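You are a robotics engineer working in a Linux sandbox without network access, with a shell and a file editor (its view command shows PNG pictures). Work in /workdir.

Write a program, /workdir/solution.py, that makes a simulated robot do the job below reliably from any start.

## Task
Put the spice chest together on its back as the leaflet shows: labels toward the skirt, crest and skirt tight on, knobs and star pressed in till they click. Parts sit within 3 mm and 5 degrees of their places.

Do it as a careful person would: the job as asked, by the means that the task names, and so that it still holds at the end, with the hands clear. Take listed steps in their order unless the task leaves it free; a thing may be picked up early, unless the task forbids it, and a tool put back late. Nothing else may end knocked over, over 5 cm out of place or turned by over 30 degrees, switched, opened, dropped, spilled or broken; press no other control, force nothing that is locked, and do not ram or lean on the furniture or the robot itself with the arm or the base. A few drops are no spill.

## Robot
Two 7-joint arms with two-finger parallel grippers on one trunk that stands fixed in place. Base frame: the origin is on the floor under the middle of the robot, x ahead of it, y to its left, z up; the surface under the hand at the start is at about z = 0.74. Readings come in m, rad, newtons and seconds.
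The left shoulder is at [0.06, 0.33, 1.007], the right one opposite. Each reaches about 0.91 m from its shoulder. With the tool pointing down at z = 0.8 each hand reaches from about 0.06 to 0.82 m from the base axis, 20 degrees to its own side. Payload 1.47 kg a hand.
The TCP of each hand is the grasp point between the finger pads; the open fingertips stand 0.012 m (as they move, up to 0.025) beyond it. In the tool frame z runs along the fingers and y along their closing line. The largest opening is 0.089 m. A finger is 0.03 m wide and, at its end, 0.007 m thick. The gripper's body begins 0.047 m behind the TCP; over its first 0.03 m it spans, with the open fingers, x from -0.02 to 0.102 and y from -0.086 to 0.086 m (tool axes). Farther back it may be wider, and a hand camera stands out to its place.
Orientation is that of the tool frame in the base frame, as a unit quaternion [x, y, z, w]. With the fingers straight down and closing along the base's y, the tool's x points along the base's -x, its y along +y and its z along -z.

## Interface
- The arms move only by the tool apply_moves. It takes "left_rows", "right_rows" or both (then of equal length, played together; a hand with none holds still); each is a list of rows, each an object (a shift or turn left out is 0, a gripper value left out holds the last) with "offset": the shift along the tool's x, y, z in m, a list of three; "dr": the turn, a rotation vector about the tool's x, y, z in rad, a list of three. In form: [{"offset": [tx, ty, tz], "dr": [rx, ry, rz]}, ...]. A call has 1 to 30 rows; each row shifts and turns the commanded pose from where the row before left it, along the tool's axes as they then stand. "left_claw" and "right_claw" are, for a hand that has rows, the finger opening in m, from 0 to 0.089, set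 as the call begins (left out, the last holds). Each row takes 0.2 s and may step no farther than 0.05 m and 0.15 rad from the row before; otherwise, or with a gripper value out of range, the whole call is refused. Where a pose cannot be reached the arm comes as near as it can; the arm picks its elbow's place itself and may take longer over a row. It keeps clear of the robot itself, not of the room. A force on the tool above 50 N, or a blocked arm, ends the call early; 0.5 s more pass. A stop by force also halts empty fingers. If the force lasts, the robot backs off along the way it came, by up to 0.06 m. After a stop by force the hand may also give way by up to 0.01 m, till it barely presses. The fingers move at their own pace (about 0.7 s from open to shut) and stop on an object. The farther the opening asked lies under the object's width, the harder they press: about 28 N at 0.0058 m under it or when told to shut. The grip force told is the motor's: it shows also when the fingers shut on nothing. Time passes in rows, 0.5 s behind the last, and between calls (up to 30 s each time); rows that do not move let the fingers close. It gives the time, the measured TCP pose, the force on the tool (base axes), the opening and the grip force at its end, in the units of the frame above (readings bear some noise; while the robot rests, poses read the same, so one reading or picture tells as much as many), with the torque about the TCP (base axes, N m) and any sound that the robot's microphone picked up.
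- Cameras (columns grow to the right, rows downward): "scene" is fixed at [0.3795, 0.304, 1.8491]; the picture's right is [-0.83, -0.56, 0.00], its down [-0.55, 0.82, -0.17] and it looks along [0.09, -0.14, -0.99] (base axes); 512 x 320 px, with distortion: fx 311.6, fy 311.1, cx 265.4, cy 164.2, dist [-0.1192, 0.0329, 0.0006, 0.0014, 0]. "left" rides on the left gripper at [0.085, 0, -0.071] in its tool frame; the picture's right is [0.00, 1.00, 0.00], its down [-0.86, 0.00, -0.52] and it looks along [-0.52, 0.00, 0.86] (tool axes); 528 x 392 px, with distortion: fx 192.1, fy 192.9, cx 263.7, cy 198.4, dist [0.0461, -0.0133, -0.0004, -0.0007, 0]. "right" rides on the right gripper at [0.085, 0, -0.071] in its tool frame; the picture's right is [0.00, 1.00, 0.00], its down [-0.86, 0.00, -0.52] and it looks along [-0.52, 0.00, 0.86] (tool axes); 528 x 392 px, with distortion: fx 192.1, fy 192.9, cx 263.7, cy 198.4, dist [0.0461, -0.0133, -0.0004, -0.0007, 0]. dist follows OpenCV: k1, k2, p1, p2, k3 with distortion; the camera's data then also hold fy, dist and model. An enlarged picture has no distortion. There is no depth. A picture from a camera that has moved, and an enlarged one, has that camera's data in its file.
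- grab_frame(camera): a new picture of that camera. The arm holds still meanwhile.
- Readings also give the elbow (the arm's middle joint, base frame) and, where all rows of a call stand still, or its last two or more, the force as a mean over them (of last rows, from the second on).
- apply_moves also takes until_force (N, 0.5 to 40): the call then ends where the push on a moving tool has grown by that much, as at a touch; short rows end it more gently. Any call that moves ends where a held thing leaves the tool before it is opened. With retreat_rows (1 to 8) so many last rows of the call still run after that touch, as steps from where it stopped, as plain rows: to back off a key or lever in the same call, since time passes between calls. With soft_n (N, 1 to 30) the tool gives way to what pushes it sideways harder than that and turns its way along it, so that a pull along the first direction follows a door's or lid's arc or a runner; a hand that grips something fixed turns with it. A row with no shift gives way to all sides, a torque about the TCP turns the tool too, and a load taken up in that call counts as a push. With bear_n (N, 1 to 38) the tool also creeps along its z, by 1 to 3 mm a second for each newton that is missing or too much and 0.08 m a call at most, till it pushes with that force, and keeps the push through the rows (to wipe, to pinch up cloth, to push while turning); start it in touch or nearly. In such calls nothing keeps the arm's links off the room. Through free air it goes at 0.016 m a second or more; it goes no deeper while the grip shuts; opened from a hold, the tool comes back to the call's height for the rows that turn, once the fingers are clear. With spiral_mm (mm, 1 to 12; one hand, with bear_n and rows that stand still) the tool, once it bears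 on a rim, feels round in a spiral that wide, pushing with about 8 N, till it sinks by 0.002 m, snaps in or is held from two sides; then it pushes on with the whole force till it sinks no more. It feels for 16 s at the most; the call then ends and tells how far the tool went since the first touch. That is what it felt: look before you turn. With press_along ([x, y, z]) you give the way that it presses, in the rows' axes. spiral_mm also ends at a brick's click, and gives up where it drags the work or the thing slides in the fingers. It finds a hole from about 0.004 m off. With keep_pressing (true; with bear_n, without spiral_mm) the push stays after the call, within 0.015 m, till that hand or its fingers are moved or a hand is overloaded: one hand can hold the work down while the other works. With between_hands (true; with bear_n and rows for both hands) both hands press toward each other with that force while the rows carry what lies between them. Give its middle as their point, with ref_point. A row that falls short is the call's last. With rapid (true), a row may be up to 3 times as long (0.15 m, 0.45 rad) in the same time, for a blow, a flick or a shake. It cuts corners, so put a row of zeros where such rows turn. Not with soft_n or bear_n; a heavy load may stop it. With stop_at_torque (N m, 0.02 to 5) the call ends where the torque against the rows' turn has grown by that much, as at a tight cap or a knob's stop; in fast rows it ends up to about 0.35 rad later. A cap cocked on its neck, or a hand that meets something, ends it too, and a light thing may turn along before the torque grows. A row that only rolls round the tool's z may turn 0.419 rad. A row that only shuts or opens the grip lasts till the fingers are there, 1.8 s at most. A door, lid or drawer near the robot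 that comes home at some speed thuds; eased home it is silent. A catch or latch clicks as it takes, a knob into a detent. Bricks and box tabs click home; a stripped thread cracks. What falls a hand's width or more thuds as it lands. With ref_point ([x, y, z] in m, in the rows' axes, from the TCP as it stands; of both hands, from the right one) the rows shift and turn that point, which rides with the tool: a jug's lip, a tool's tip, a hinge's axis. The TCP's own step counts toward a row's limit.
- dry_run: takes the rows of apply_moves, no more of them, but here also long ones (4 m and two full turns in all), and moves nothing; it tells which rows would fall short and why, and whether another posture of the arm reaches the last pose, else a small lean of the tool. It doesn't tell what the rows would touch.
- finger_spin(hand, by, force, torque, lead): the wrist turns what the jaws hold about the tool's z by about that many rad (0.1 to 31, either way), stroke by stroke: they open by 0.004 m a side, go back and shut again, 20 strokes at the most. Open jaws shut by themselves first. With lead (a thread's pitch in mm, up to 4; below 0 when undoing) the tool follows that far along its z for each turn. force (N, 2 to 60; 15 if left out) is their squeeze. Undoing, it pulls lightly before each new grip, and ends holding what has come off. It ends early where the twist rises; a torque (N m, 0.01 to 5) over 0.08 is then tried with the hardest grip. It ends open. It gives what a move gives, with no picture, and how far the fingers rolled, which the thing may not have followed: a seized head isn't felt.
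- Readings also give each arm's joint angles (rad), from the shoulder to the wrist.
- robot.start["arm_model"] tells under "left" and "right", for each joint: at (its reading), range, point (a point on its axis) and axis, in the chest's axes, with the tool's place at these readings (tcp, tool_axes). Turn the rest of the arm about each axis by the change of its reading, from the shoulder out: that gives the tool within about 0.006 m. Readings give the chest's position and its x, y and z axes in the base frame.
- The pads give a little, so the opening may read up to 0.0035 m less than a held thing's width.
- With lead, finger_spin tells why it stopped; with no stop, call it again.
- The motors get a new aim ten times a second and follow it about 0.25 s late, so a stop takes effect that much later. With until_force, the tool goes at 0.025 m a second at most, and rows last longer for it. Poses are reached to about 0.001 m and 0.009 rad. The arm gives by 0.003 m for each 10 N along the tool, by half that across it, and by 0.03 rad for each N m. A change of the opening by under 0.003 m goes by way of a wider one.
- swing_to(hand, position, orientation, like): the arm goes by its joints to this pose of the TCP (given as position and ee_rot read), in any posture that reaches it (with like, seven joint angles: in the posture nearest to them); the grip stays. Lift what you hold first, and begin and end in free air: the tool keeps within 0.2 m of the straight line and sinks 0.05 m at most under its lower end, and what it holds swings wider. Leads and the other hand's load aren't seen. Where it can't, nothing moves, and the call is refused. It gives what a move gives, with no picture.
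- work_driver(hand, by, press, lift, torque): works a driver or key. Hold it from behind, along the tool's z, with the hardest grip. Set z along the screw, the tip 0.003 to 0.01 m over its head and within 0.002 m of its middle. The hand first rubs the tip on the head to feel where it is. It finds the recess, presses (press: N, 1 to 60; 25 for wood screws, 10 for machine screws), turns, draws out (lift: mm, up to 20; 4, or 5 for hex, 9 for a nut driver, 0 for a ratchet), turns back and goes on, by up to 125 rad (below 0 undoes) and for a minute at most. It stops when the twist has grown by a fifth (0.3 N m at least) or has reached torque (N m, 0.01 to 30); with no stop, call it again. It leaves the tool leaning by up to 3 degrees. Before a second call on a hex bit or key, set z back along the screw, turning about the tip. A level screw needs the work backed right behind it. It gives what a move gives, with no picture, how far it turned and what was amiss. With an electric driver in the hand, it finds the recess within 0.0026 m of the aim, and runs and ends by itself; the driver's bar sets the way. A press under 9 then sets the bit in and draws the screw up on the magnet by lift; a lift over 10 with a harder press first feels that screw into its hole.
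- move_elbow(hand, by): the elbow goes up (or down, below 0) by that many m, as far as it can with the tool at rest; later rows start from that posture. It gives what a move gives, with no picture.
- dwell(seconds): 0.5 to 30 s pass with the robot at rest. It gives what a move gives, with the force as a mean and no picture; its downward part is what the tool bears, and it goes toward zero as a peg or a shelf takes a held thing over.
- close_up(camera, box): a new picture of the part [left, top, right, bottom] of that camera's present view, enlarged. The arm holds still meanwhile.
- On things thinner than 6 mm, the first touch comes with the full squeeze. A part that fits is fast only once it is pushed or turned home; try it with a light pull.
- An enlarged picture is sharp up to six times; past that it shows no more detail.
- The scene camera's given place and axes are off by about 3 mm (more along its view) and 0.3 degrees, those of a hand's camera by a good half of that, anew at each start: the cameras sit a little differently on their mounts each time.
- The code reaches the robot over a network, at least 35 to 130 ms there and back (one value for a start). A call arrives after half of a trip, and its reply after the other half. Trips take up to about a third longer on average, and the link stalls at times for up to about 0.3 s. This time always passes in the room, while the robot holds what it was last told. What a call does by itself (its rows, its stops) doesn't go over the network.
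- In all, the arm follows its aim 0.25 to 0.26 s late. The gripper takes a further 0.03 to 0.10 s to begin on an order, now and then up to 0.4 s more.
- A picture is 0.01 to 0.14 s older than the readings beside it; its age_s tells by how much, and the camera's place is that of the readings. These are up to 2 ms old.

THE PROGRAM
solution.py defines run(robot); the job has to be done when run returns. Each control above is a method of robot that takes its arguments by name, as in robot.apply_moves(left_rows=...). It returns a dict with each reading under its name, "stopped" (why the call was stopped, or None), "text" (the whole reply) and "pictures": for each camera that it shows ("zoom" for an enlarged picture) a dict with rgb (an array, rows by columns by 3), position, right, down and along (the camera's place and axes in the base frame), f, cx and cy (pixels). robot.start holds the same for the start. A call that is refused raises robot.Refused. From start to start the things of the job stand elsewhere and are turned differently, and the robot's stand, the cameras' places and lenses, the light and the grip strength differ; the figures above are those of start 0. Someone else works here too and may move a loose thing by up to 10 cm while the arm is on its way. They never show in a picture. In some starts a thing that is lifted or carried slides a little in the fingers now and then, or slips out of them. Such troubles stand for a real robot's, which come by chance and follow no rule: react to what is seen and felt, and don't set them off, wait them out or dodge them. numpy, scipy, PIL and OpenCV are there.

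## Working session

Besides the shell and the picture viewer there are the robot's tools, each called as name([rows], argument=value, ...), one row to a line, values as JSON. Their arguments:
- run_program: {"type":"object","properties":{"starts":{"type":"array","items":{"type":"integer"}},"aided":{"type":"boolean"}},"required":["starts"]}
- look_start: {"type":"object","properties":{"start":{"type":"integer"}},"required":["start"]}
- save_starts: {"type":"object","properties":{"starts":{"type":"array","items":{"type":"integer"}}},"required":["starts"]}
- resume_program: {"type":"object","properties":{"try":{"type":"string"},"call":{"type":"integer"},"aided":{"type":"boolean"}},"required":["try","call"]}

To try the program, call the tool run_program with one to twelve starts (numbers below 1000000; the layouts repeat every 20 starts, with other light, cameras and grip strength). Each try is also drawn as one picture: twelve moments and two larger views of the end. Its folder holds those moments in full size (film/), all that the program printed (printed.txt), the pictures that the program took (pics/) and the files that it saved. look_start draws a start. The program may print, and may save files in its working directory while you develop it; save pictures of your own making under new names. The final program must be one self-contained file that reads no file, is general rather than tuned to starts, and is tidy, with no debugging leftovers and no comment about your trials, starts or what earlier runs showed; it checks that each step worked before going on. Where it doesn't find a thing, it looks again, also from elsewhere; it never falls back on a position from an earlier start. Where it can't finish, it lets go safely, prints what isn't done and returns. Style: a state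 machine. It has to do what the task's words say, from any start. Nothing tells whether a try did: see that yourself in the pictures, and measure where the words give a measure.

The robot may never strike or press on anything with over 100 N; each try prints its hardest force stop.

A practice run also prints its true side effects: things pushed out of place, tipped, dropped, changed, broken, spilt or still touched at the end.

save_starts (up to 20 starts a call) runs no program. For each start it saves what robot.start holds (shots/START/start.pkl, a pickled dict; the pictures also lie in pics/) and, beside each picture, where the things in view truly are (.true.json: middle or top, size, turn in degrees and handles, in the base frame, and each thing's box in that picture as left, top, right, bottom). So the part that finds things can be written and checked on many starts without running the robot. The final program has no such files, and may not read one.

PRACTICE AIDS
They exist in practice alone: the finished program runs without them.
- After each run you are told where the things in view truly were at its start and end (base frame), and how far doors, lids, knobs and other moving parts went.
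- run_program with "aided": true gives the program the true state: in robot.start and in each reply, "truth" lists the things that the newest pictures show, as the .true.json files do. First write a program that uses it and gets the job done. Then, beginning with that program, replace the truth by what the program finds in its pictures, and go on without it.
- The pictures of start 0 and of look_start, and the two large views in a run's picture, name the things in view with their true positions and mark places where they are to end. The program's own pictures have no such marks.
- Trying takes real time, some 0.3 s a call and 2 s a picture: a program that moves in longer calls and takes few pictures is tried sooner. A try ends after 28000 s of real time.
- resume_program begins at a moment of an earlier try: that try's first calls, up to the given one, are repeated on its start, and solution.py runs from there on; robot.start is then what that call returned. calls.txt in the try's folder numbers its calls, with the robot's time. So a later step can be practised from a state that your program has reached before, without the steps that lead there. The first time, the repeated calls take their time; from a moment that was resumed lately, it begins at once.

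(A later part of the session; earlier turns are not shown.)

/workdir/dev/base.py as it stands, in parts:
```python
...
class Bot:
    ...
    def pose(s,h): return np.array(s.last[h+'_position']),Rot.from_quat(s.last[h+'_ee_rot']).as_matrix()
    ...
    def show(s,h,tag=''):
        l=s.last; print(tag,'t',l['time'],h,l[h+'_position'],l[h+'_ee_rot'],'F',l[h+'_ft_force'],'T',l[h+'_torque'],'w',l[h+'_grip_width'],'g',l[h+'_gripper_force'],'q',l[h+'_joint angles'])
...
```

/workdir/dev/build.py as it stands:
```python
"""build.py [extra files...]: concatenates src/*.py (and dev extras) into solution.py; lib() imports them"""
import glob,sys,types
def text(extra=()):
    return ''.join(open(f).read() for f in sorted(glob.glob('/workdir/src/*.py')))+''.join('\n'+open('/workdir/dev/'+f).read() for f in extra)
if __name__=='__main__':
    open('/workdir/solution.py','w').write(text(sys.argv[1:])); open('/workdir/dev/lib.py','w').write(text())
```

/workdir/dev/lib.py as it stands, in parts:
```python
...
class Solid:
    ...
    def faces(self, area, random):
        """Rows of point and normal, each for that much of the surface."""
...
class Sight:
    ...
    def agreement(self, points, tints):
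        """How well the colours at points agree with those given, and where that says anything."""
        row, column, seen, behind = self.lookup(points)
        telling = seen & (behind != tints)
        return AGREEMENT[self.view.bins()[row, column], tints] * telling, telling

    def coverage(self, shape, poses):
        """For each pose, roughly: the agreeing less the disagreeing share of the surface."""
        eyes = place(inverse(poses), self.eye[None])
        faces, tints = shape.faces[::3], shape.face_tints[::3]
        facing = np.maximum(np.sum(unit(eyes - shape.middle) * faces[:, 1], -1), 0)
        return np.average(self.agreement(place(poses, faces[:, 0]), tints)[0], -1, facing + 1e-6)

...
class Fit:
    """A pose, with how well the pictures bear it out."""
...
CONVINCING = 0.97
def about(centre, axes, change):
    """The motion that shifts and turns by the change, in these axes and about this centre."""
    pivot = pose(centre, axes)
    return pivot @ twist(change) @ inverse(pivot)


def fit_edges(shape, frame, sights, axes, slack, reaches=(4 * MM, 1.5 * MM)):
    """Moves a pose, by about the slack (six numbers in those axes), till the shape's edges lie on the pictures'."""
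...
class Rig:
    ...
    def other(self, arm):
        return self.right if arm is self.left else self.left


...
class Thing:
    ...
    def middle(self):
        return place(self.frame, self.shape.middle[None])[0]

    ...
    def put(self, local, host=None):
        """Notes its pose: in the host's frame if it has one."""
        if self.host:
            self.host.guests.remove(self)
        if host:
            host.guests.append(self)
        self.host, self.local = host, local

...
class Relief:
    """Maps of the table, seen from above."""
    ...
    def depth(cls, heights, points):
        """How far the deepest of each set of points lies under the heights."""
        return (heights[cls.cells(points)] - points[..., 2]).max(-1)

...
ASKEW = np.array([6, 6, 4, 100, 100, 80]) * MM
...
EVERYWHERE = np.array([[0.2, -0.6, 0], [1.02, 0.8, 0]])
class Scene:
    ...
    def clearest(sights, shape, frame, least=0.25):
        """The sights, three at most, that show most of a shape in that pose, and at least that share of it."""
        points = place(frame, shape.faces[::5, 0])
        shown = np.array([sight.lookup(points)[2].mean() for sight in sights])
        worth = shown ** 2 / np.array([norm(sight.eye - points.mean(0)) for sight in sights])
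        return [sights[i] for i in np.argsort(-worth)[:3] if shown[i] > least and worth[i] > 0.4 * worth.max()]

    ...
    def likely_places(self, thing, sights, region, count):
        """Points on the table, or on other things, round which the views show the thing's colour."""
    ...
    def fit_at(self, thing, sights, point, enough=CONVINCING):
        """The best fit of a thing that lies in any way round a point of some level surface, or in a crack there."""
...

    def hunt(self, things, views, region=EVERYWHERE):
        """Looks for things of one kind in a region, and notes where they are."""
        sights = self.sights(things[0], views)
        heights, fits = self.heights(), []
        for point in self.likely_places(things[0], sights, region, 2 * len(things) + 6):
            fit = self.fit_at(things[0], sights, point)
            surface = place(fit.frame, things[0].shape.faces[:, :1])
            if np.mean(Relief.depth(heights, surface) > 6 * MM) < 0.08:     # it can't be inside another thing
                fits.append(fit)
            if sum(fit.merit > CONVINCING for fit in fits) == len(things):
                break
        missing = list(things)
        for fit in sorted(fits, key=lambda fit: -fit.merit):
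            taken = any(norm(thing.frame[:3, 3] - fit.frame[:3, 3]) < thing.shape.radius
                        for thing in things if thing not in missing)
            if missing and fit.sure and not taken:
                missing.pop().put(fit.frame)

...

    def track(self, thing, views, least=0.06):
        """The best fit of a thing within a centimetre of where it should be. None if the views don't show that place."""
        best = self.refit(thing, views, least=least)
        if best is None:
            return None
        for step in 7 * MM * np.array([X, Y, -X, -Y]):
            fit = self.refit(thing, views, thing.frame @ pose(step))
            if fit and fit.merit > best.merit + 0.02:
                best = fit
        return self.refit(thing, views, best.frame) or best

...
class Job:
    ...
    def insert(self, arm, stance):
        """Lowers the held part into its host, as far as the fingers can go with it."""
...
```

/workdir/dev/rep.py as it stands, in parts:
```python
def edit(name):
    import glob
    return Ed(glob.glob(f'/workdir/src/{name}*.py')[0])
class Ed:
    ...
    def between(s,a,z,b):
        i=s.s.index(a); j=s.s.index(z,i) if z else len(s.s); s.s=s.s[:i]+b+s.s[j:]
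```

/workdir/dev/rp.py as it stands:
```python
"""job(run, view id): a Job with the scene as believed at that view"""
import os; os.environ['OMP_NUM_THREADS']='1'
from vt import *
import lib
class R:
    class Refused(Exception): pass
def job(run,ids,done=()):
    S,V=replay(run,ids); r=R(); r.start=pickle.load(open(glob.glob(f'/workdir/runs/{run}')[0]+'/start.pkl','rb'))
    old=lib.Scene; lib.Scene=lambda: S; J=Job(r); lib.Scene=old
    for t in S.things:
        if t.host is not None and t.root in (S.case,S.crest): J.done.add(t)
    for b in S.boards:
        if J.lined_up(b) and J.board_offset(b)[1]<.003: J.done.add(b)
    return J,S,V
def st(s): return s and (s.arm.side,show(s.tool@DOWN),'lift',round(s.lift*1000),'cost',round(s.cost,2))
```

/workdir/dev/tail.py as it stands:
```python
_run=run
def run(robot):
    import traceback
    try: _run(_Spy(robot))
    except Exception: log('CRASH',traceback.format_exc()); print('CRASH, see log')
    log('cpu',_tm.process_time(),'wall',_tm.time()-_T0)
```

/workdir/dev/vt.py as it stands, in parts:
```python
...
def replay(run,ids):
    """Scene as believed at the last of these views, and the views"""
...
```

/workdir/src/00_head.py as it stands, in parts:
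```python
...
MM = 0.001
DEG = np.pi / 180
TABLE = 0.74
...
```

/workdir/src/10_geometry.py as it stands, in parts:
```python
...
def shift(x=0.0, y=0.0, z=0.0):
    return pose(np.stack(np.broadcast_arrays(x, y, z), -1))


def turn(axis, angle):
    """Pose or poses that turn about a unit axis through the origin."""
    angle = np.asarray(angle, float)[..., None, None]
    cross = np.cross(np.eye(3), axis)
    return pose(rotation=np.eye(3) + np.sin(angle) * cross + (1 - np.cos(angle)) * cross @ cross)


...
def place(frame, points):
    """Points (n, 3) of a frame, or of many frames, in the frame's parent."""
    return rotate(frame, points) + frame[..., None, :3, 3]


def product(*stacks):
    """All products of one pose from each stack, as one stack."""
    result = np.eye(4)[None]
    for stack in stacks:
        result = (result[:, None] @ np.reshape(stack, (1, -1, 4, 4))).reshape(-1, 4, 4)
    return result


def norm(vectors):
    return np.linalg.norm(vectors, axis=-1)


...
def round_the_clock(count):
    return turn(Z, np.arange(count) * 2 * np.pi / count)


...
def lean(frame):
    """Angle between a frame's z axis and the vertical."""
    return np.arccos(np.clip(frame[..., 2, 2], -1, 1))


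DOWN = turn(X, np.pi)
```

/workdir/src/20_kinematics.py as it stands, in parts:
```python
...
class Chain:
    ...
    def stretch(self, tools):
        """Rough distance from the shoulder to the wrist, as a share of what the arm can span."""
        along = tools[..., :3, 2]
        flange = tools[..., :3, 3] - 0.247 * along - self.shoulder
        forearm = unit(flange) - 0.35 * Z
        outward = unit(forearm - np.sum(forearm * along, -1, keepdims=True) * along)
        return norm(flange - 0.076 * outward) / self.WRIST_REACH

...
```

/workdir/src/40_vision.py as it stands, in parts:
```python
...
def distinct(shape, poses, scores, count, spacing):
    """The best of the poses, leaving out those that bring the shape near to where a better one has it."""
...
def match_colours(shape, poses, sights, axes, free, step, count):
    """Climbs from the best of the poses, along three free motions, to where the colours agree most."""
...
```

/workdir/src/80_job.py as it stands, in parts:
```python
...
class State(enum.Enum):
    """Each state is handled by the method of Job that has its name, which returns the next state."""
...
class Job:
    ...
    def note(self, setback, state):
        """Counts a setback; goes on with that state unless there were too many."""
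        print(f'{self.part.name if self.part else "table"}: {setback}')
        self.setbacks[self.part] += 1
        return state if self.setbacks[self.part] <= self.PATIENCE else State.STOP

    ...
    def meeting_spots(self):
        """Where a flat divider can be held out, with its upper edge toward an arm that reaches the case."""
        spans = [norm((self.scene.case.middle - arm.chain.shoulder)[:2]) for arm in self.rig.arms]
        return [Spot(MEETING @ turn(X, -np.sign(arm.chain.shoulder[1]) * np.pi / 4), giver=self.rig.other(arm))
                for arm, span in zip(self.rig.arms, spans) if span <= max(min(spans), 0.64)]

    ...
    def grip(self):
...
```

```bash
cd /workdir && cp -r src /workdir/dev/src_021 && cat dev/rep.py && cat > /tmp/e.py <<'EOF'
import sys; sys.path.insert(0,'/workdir/dev')
from rep import edit
with edit('40') as r:
    r.between('def match_colours(', 'return distinct(shape, np.array(peaks), np.array(heights), count, 3 * MM)', 'XXXX')
EOF
sed -n '/^def match_colours/,$p' src/40_vision.py | head -3; grep -n "match_colours" src/*
```

```text
def edit(name):
    import glob
    return Ed(glob.glob(f'/workdir/src/{name}*.py')[0])
class Ed:
    def __init__(s,p): s.p=p; s.s=open(p).read()
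    def __enter__(s): return s
    def __exit__(s,t,*a):
        if t is None: open(s.p,'w').write(s.s)
    def __call__(s,a,b):
        assert s.s.count(a)==1,(s.s.count(a),a); s.s=s.s.replace(a,b)
    def between(s,a,z,b):
        i=s.s.index(a); j=s.s.index(z,i) if z else len(s.s); s.s=s.s[:i]+b+s.s[j:]
def match_colours(shape, poses, sights, axes, free, step, count):
    """Climbs from the best of the poses, along three free motions, to where the colours agree most."""
    moves = np.zeros((27, 6))
src/40_vision.py:307:def match_colours(shape, poses, sights, axes, free, step, count):
src/60_scene.py:176:            frames = match_colours(shape, poses, sights, np.eye(3), [0, 1, 5], 0.7 * step, 4 if i == 0 else 2)
```

```bash
cd /workdir && cat > /tmp/e.py <<'EOF'
import sys; sys.path.insert(0,'/workdir/dev')
from rep import edit
with edit('40') as r:
    r.between('def match_colours(', None, '''SLIDING, TOPPLING = [(0, 1, 5)], [(0, 1, 5), (2, 3, 4), (0, 2, 4), (1, 2, 3)] * 2


def match_colours(shape, poses, sights, freedoms, step, count):
    """Climbs from the best of the poses to where the colours agree most, along three of the six motions at a time."""
    moves = np.array(list(itertools.product((0, -1, 1), repeat=3))) @ np.eye(6)[np.array(freedoms)]
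    moves[..., 3:] /= shape.radius
    steps = step * 0.65 ** np.arange(max(2, np.log(0.9 * MM / step) / np.log(0.65)))
    rough = np.sum([sight.coverage(shape, poses) for sight in sights], 0)
    peaks, heights = [], []
    for frame in distinct(shape, poses, rough, 2 * count, 1.5 * step):
        for i, (size, move) in enumerate(itertools.product(steps, moves)):
            if i % 3 == 0:
                probes = [sight.probes(shape, frame) for sight in sights]
            tried = about(place(frame, shape.middle[None])[0], np.eye(3), move * size) @ frame
            scores = np.sum([sight.agreement(place(tried, points), tints)[0] @ weights
                             for sight, (points, tints, weights) in zip(sights, probes)], 0)
            frame = tried[scores.argmax()]
        peaks.append(frame)
        heights.append(scores.max())
    return distinct(shape, np.array(peaks), np.array(heights), count, 3 * MM)
''')
with edit('60') as r:
    r("match_colours(shape, poses, sights, np.eye(3), [0, 1, 5], 0.7 * step, 4 if i == 0 else 2)","match_colours(shape, poses, sights, SLIDING, 0.7 * step, 4 if i == 0 else 2)")
    r('''    def hunt(self, things, views, region=EVERYWHERE):''','''    def fit_leaning(self, thing, sights, point):
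        """The best fit of a thing that has fallen against another one round a point."""
        shape = thing.shape
        sights = self.clearest(sights, shape, pose(point - shape.heart * (1, 1, 0)))
        if not sights:
            return Fit(pose(point))
        tilts = np.r_[turn(X, np.radians([0, -30, 30])), turn(Y, np.radians([-20, 20]))]
        attitudes = product(round_the_clock(18), tilts, thing.kind.rests)
        hearts, soles = place(attitudes, shape.heart[None])[:, 0], place(attitudes, shape.corners)[..., 2].min(-1)
        step = 0.2 * shape.radius
        offsets = np.arange(-2, 3) * step
        poses = product(pose(point), shift(offsets[:, None], offsets), pose(-np.c_[hearts[:, :2], soles]) @ attitudes)
        fits = [fit_edges(shape, frame, sights, np.eye(3), ASKEW, (4 * MM, 2.5 * MM, 1.5 * MM))
                for frame in match_colours(shape, poses, sights, TOPPLING, 0.7 * step, 4)]
        return max(fits, key=lambda fit: fit.merit)

    def hunt(self, things, views, region=EVERYWHERE):''')
EOF
python /tmp/e.py && python dev/build.py && cd dev && cat > /tmp/t7.py <<'EOF'
import sys; sys.path.insert(0,'/workdir/dev')
from rp import *
for ids in ([19,20],list(range(21,32)),list(range(54,65))):
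    S,V=replay('021_start41',ids); t=S.long; t.put(None); t.held=False
    sights=S.sights(t,V)
    for p in S.likely_places(t,sights,EVERYWHERE,4):
        t0=time.process_time(); a=S.fit_at(t,sights,p); t1=time.process_time(); f=S.fit_leaning(t,sights,p)
        print((p*1000).round(),'level',round(a.outline,2),round(a.colour,2),round(t1-t0,1),'| lean',show(f.frame@pose(t.shape.middle)),round(f.outline,2),round(f.colour,2),'low',round(place(f.frame,t.shape.corners)[:,2].min()*1000),round(time.process_time()-t1,1))
    print()
EOF
python /tmp/t7.py
```

```text
[596. 708. 740.] level 0.6 0.83 0.1 | lean [584.3, 701.1, 786.6, 118.8, 23.9] 0.74 0.95 low 723 0.4
[680. 396. 740.] level 0.55 0.79 0.2 | lean [693.6, 428.7, 773.1, -115.6, 12.6] 0.9 0.92 low 740 1.0
[884. 120. 740.] level 0.39 -0.31 0.1 | lean [862.1, 75.8, 759.7, 29.0, 121.6] 0.48 0.17 low 722 0.4
[920. 480. 740.] level 0.35 -0.25 0.2 | lean [989.5, 544.0, 762.3, -124.0, 31.4] 0.56 0.22 low 711 1.0

[596. 720. 740.] level 0.46 0.75 0.4 | lean [593.9, 759.6, 737.0, -90.6, 96.8] 0.52 0.75 low 719 1.5
[704. 420. 740.] level 0.44 0.02 0.4 | lean [693.0, 429.5, 772.3, -115.2, 13.3] 0.87 0.76 low 739 1.4
[596. -12. 809.] level 0.25 -0.31 0.4 | lean [528.1, -28.6, 789.5, 19.7, 35.4] 0.2 0.09 low 712 1.5
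[872. 168. 740.] level 0.48 -0.01 0.2 | lean [932.2, 217.7, 765.5, 27.2, 70.1] 0.62 0.42 low 716 0.7

[596. 720. 740.] level 0.45 0.84 0.4 | lean [582.1, 769.0, 768.3, -90.5, 36.4] 0.47 0.85 low 737 1.4
[500. 792. 740.] level 0.5 0.87 0.3 | lean [545.2, 811.3, 758.1, -178.4, 55.0] 0.57 0.87 low 738 1.0
[596. -12. 808.] level 0.27 -0.33 0.4 | lean [522.2, -23.0, 779.3, -171.8, 125.6] 0.19 -0.02 low 719 1.5
[680. 396. 740.] level 0.53 0.44 0.2 | lean [693.2, 426.7, 752.3, 62.3, 14.6] 0.61 0.69 low 705 0.9
```

```bash
cd /workdir && cat > /tmp/e.py <<'EOF'
import sys; sys.path.insert(0,'/workdir/dev')
from rep import edit
with edit('60') as r:
    r.between('    def hunt(self, things','    def track(self','''    def hunt(self, things, views, region, fallen):
        """Looks for things of one kind in a region, and notes where they are."""
        first, sights = things[0], self.sights(things[0], views)
        heights, fits = self.heights(), []

        def outside_others(fit):
            return np.mean(Relief.depth(heights, place(fit.frame, first.shape.faces[:, :1])) > 6 * MM) < 0.08

        points = self.likely_places(first, sights, region, 2 * len(things) + 6)
        for point in points:
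            fits += filter(outside_others, [self.fit_at(first, sights, point)])
            if sum(fit.merit > CONVINCING for fit in fits) == len(things):
                break
        if fallen in things and fallen not in self.knobs and all(fit.outline < 0.8 for fit in fits):
            leaning = filter(outside_others, [self.fit_leaning(first, sights, point) for point in points[:4]])
            fits += [fit for fit in leaning if fit.outline > 0.68 and fit.merit > CONVINCING
                     and place(fit.frame, first.shape.corners)[:, 2].min() > TABLE - 4 * MM]
        missing = list(things)
        for fit in sorted(fits, key=lambda fit: -fit.merit):
            taken = any(norm(thing.frame[:3, 3] - fit.frame[:3, 3]) < thing.shape.radius
                        for thing in things if thing not in missing)
            if missing and fit.sure and not taken:
                missing.pop().put(fit.frame)

    def hunt_lost(self, views, region=EVERYWHERE, fallen=None, but=()):
        lost = [thing for thing in self.things if thing.host is None and thing.frame is None and thing not in but]
        for _, group in itertools.groupby(lost, lambda thing: thing.shape):
            self.hunt(list(group), views, region, fallen)

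''')
EOF
grep -n "review(\|hunt_lost(" src/* dev/dbg.py dev/mock.py
```

```text
src/60_scene.py:222:    def hunt_lost(self, views, region=EVERYWHERE, but=()):
src/60_scene.py:273:    def review(self, views, region=EVERYWHERE):
src/60_scene.py:280:        self.hunt_lost(views, region)
src/60_scene.py:312:            self.hunt_lost(views, but=self.pegs)
src/60_scene.py:315:        self.review(views)
src/80_job.py:119:            scene.review(views)
src/80_job.py:127:        self.scene.review(views, self.focus + np.array([[-0.17], [0.17]]))
dev/dbg.py:56:    a=[t.local for t in self.things]; _review(self,views,region)
dev/mock.py:50:    def review(views,region=None):
dev/mock.py:52:    def hunt_lost(views,region=None,but=()):
```

```bash
cd /workdir && sed -i 's/def hunt(self, things, views, region, fallen)/def hunt(self, things, views, region)/; s/if fallen in things and fallen not in self.knobs and all/if any(thing.handled for thing in things) and first not in self.knobs and all/; s/region=EVERYWHERE, fallen=None, but/region=EVERYWHERE, but/; s/views, region, fallen)/views, region)/' /tmp/e.py && cat >> /tmp/e.py <<'EOF'
with edit('55') as r:
    r("        self.held = False\n","        self.held = self.handled = False\n")
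with edit('50') as r:
    r("thing.held = True","thing.held = thing.handled = True")
with edit('65') as r:
    r('''        slant, stretch = lean(tools @ DOWN), arm.chain.stretch(tools)
''','''        slant, roll, stretch = lean(tools @ DOWN), np.abs(tools[..., 2, 1]), arm.chain.stretch(tools)
''')
    r('''        cost += 0.3 * np.maximum(-tools[..., 2, 0], 0)
        return np.where((slant < 78 * DEG) & (stretch < 1.03) & (np.abs(tools[..., 2, 1]) < 0.25), cost, np.inf)''',
'''        cost += 0.3 * np.maximum(-tools[..., 2, 0], 0) + 5 * roll * (roll > 0.25)
        return np.where((slant < 78 * DEG) & (stretch < 1.03) & (roll < 0.85), cost, np.inf)''')
    r('''                costs[i] = np.inf
                costs[i, lean(self.tools[i] @ DOWN) < 50 * DEG, arms.index(spot.giver)] = 0
''','''                spanning = np.array([grip.width > 0.03 for grip in self.grips])
                costs[i] = np.inf
                costs[i, spanning & (lean(self.tools[i] @ DOWN) < 60 * DEG), arms.index(spot.giver)] = 0
''')
with edit('80') as r:
    r('''        if self.tumbled and part in scene.dividers:
            goals = self.meeting_spots()
''','''        if self.tumbled and part in scene.dividers:
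            goals = goals + self.meeting_spots()
''')
    r("giver=self.rig.other(arm))","cost=0.5, giver=self.rig.other(arm))")
    r("self.crooked = part in self.scene.dividers and not self.tumbled","self.crooked = part in self.scene.dividers and spot.host is not None")
    r('''        self.focus = self.part.middle
        return self.note('there is no way to move it', State.SEARCH)
''','''        return self.lost(self.part.root, 'there is no way to move it')
''')
EOF
python /tmp/e.py && python dev/build.py && grep -n "def lost" -A8 src/80_job.py
```

```text
155:    def lost(self, thing, why):
156-        """Forgets where a thing is, to search round where it was."""
157-        self.focus = thing.middle
158-        self.done.discard(thing)
159-        self.pressed.discard(thing)
160-        thing.put(None)
161-        return self.note(why, State.SEARCH)
162-
163-    def misses(self, thing, views):
```

```bash
cd /workdir && cat > dev/x_plan.py <<'EOF'
PLAN=[(40,('long',.15)),(42,('long',.5)),(43,('long',.8)),(45,('short',.1)),(46,('short',.4)),(47,('short',.6)),(49,('short',.9)),(50,('drawer',.75)),(51,('drawer',.87)),(52,('drawer',.95)),(53,('crest',.5)),(55,('skirt',.6))]
EOF
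python dev/build.py dbg.py x_plan.py x_drop.py tail.py && cd dev && python mock.py 4 | cut -c1-400
```

```text
The spice chest is put together.
4 time 751 calls 343 pics 132 cpu {'CHOOSE': 8, 'APPROACH': 8, 'CARRY': 12, 'PRESS': 3}
   green*:l case:l long:l short:l^23 short:l^23 skirt:l crest:l <15>blue:l15^11 <15>brown:r15^11 green:l^8 red:r^8 <30>cream:r30^26 <15>yellow:r15^23 </0.8>star:l </0.8>knob*:l18 knob:l knob:l <27>knob:l45^2 knob:l knob:r <30>knob:r30^3
```

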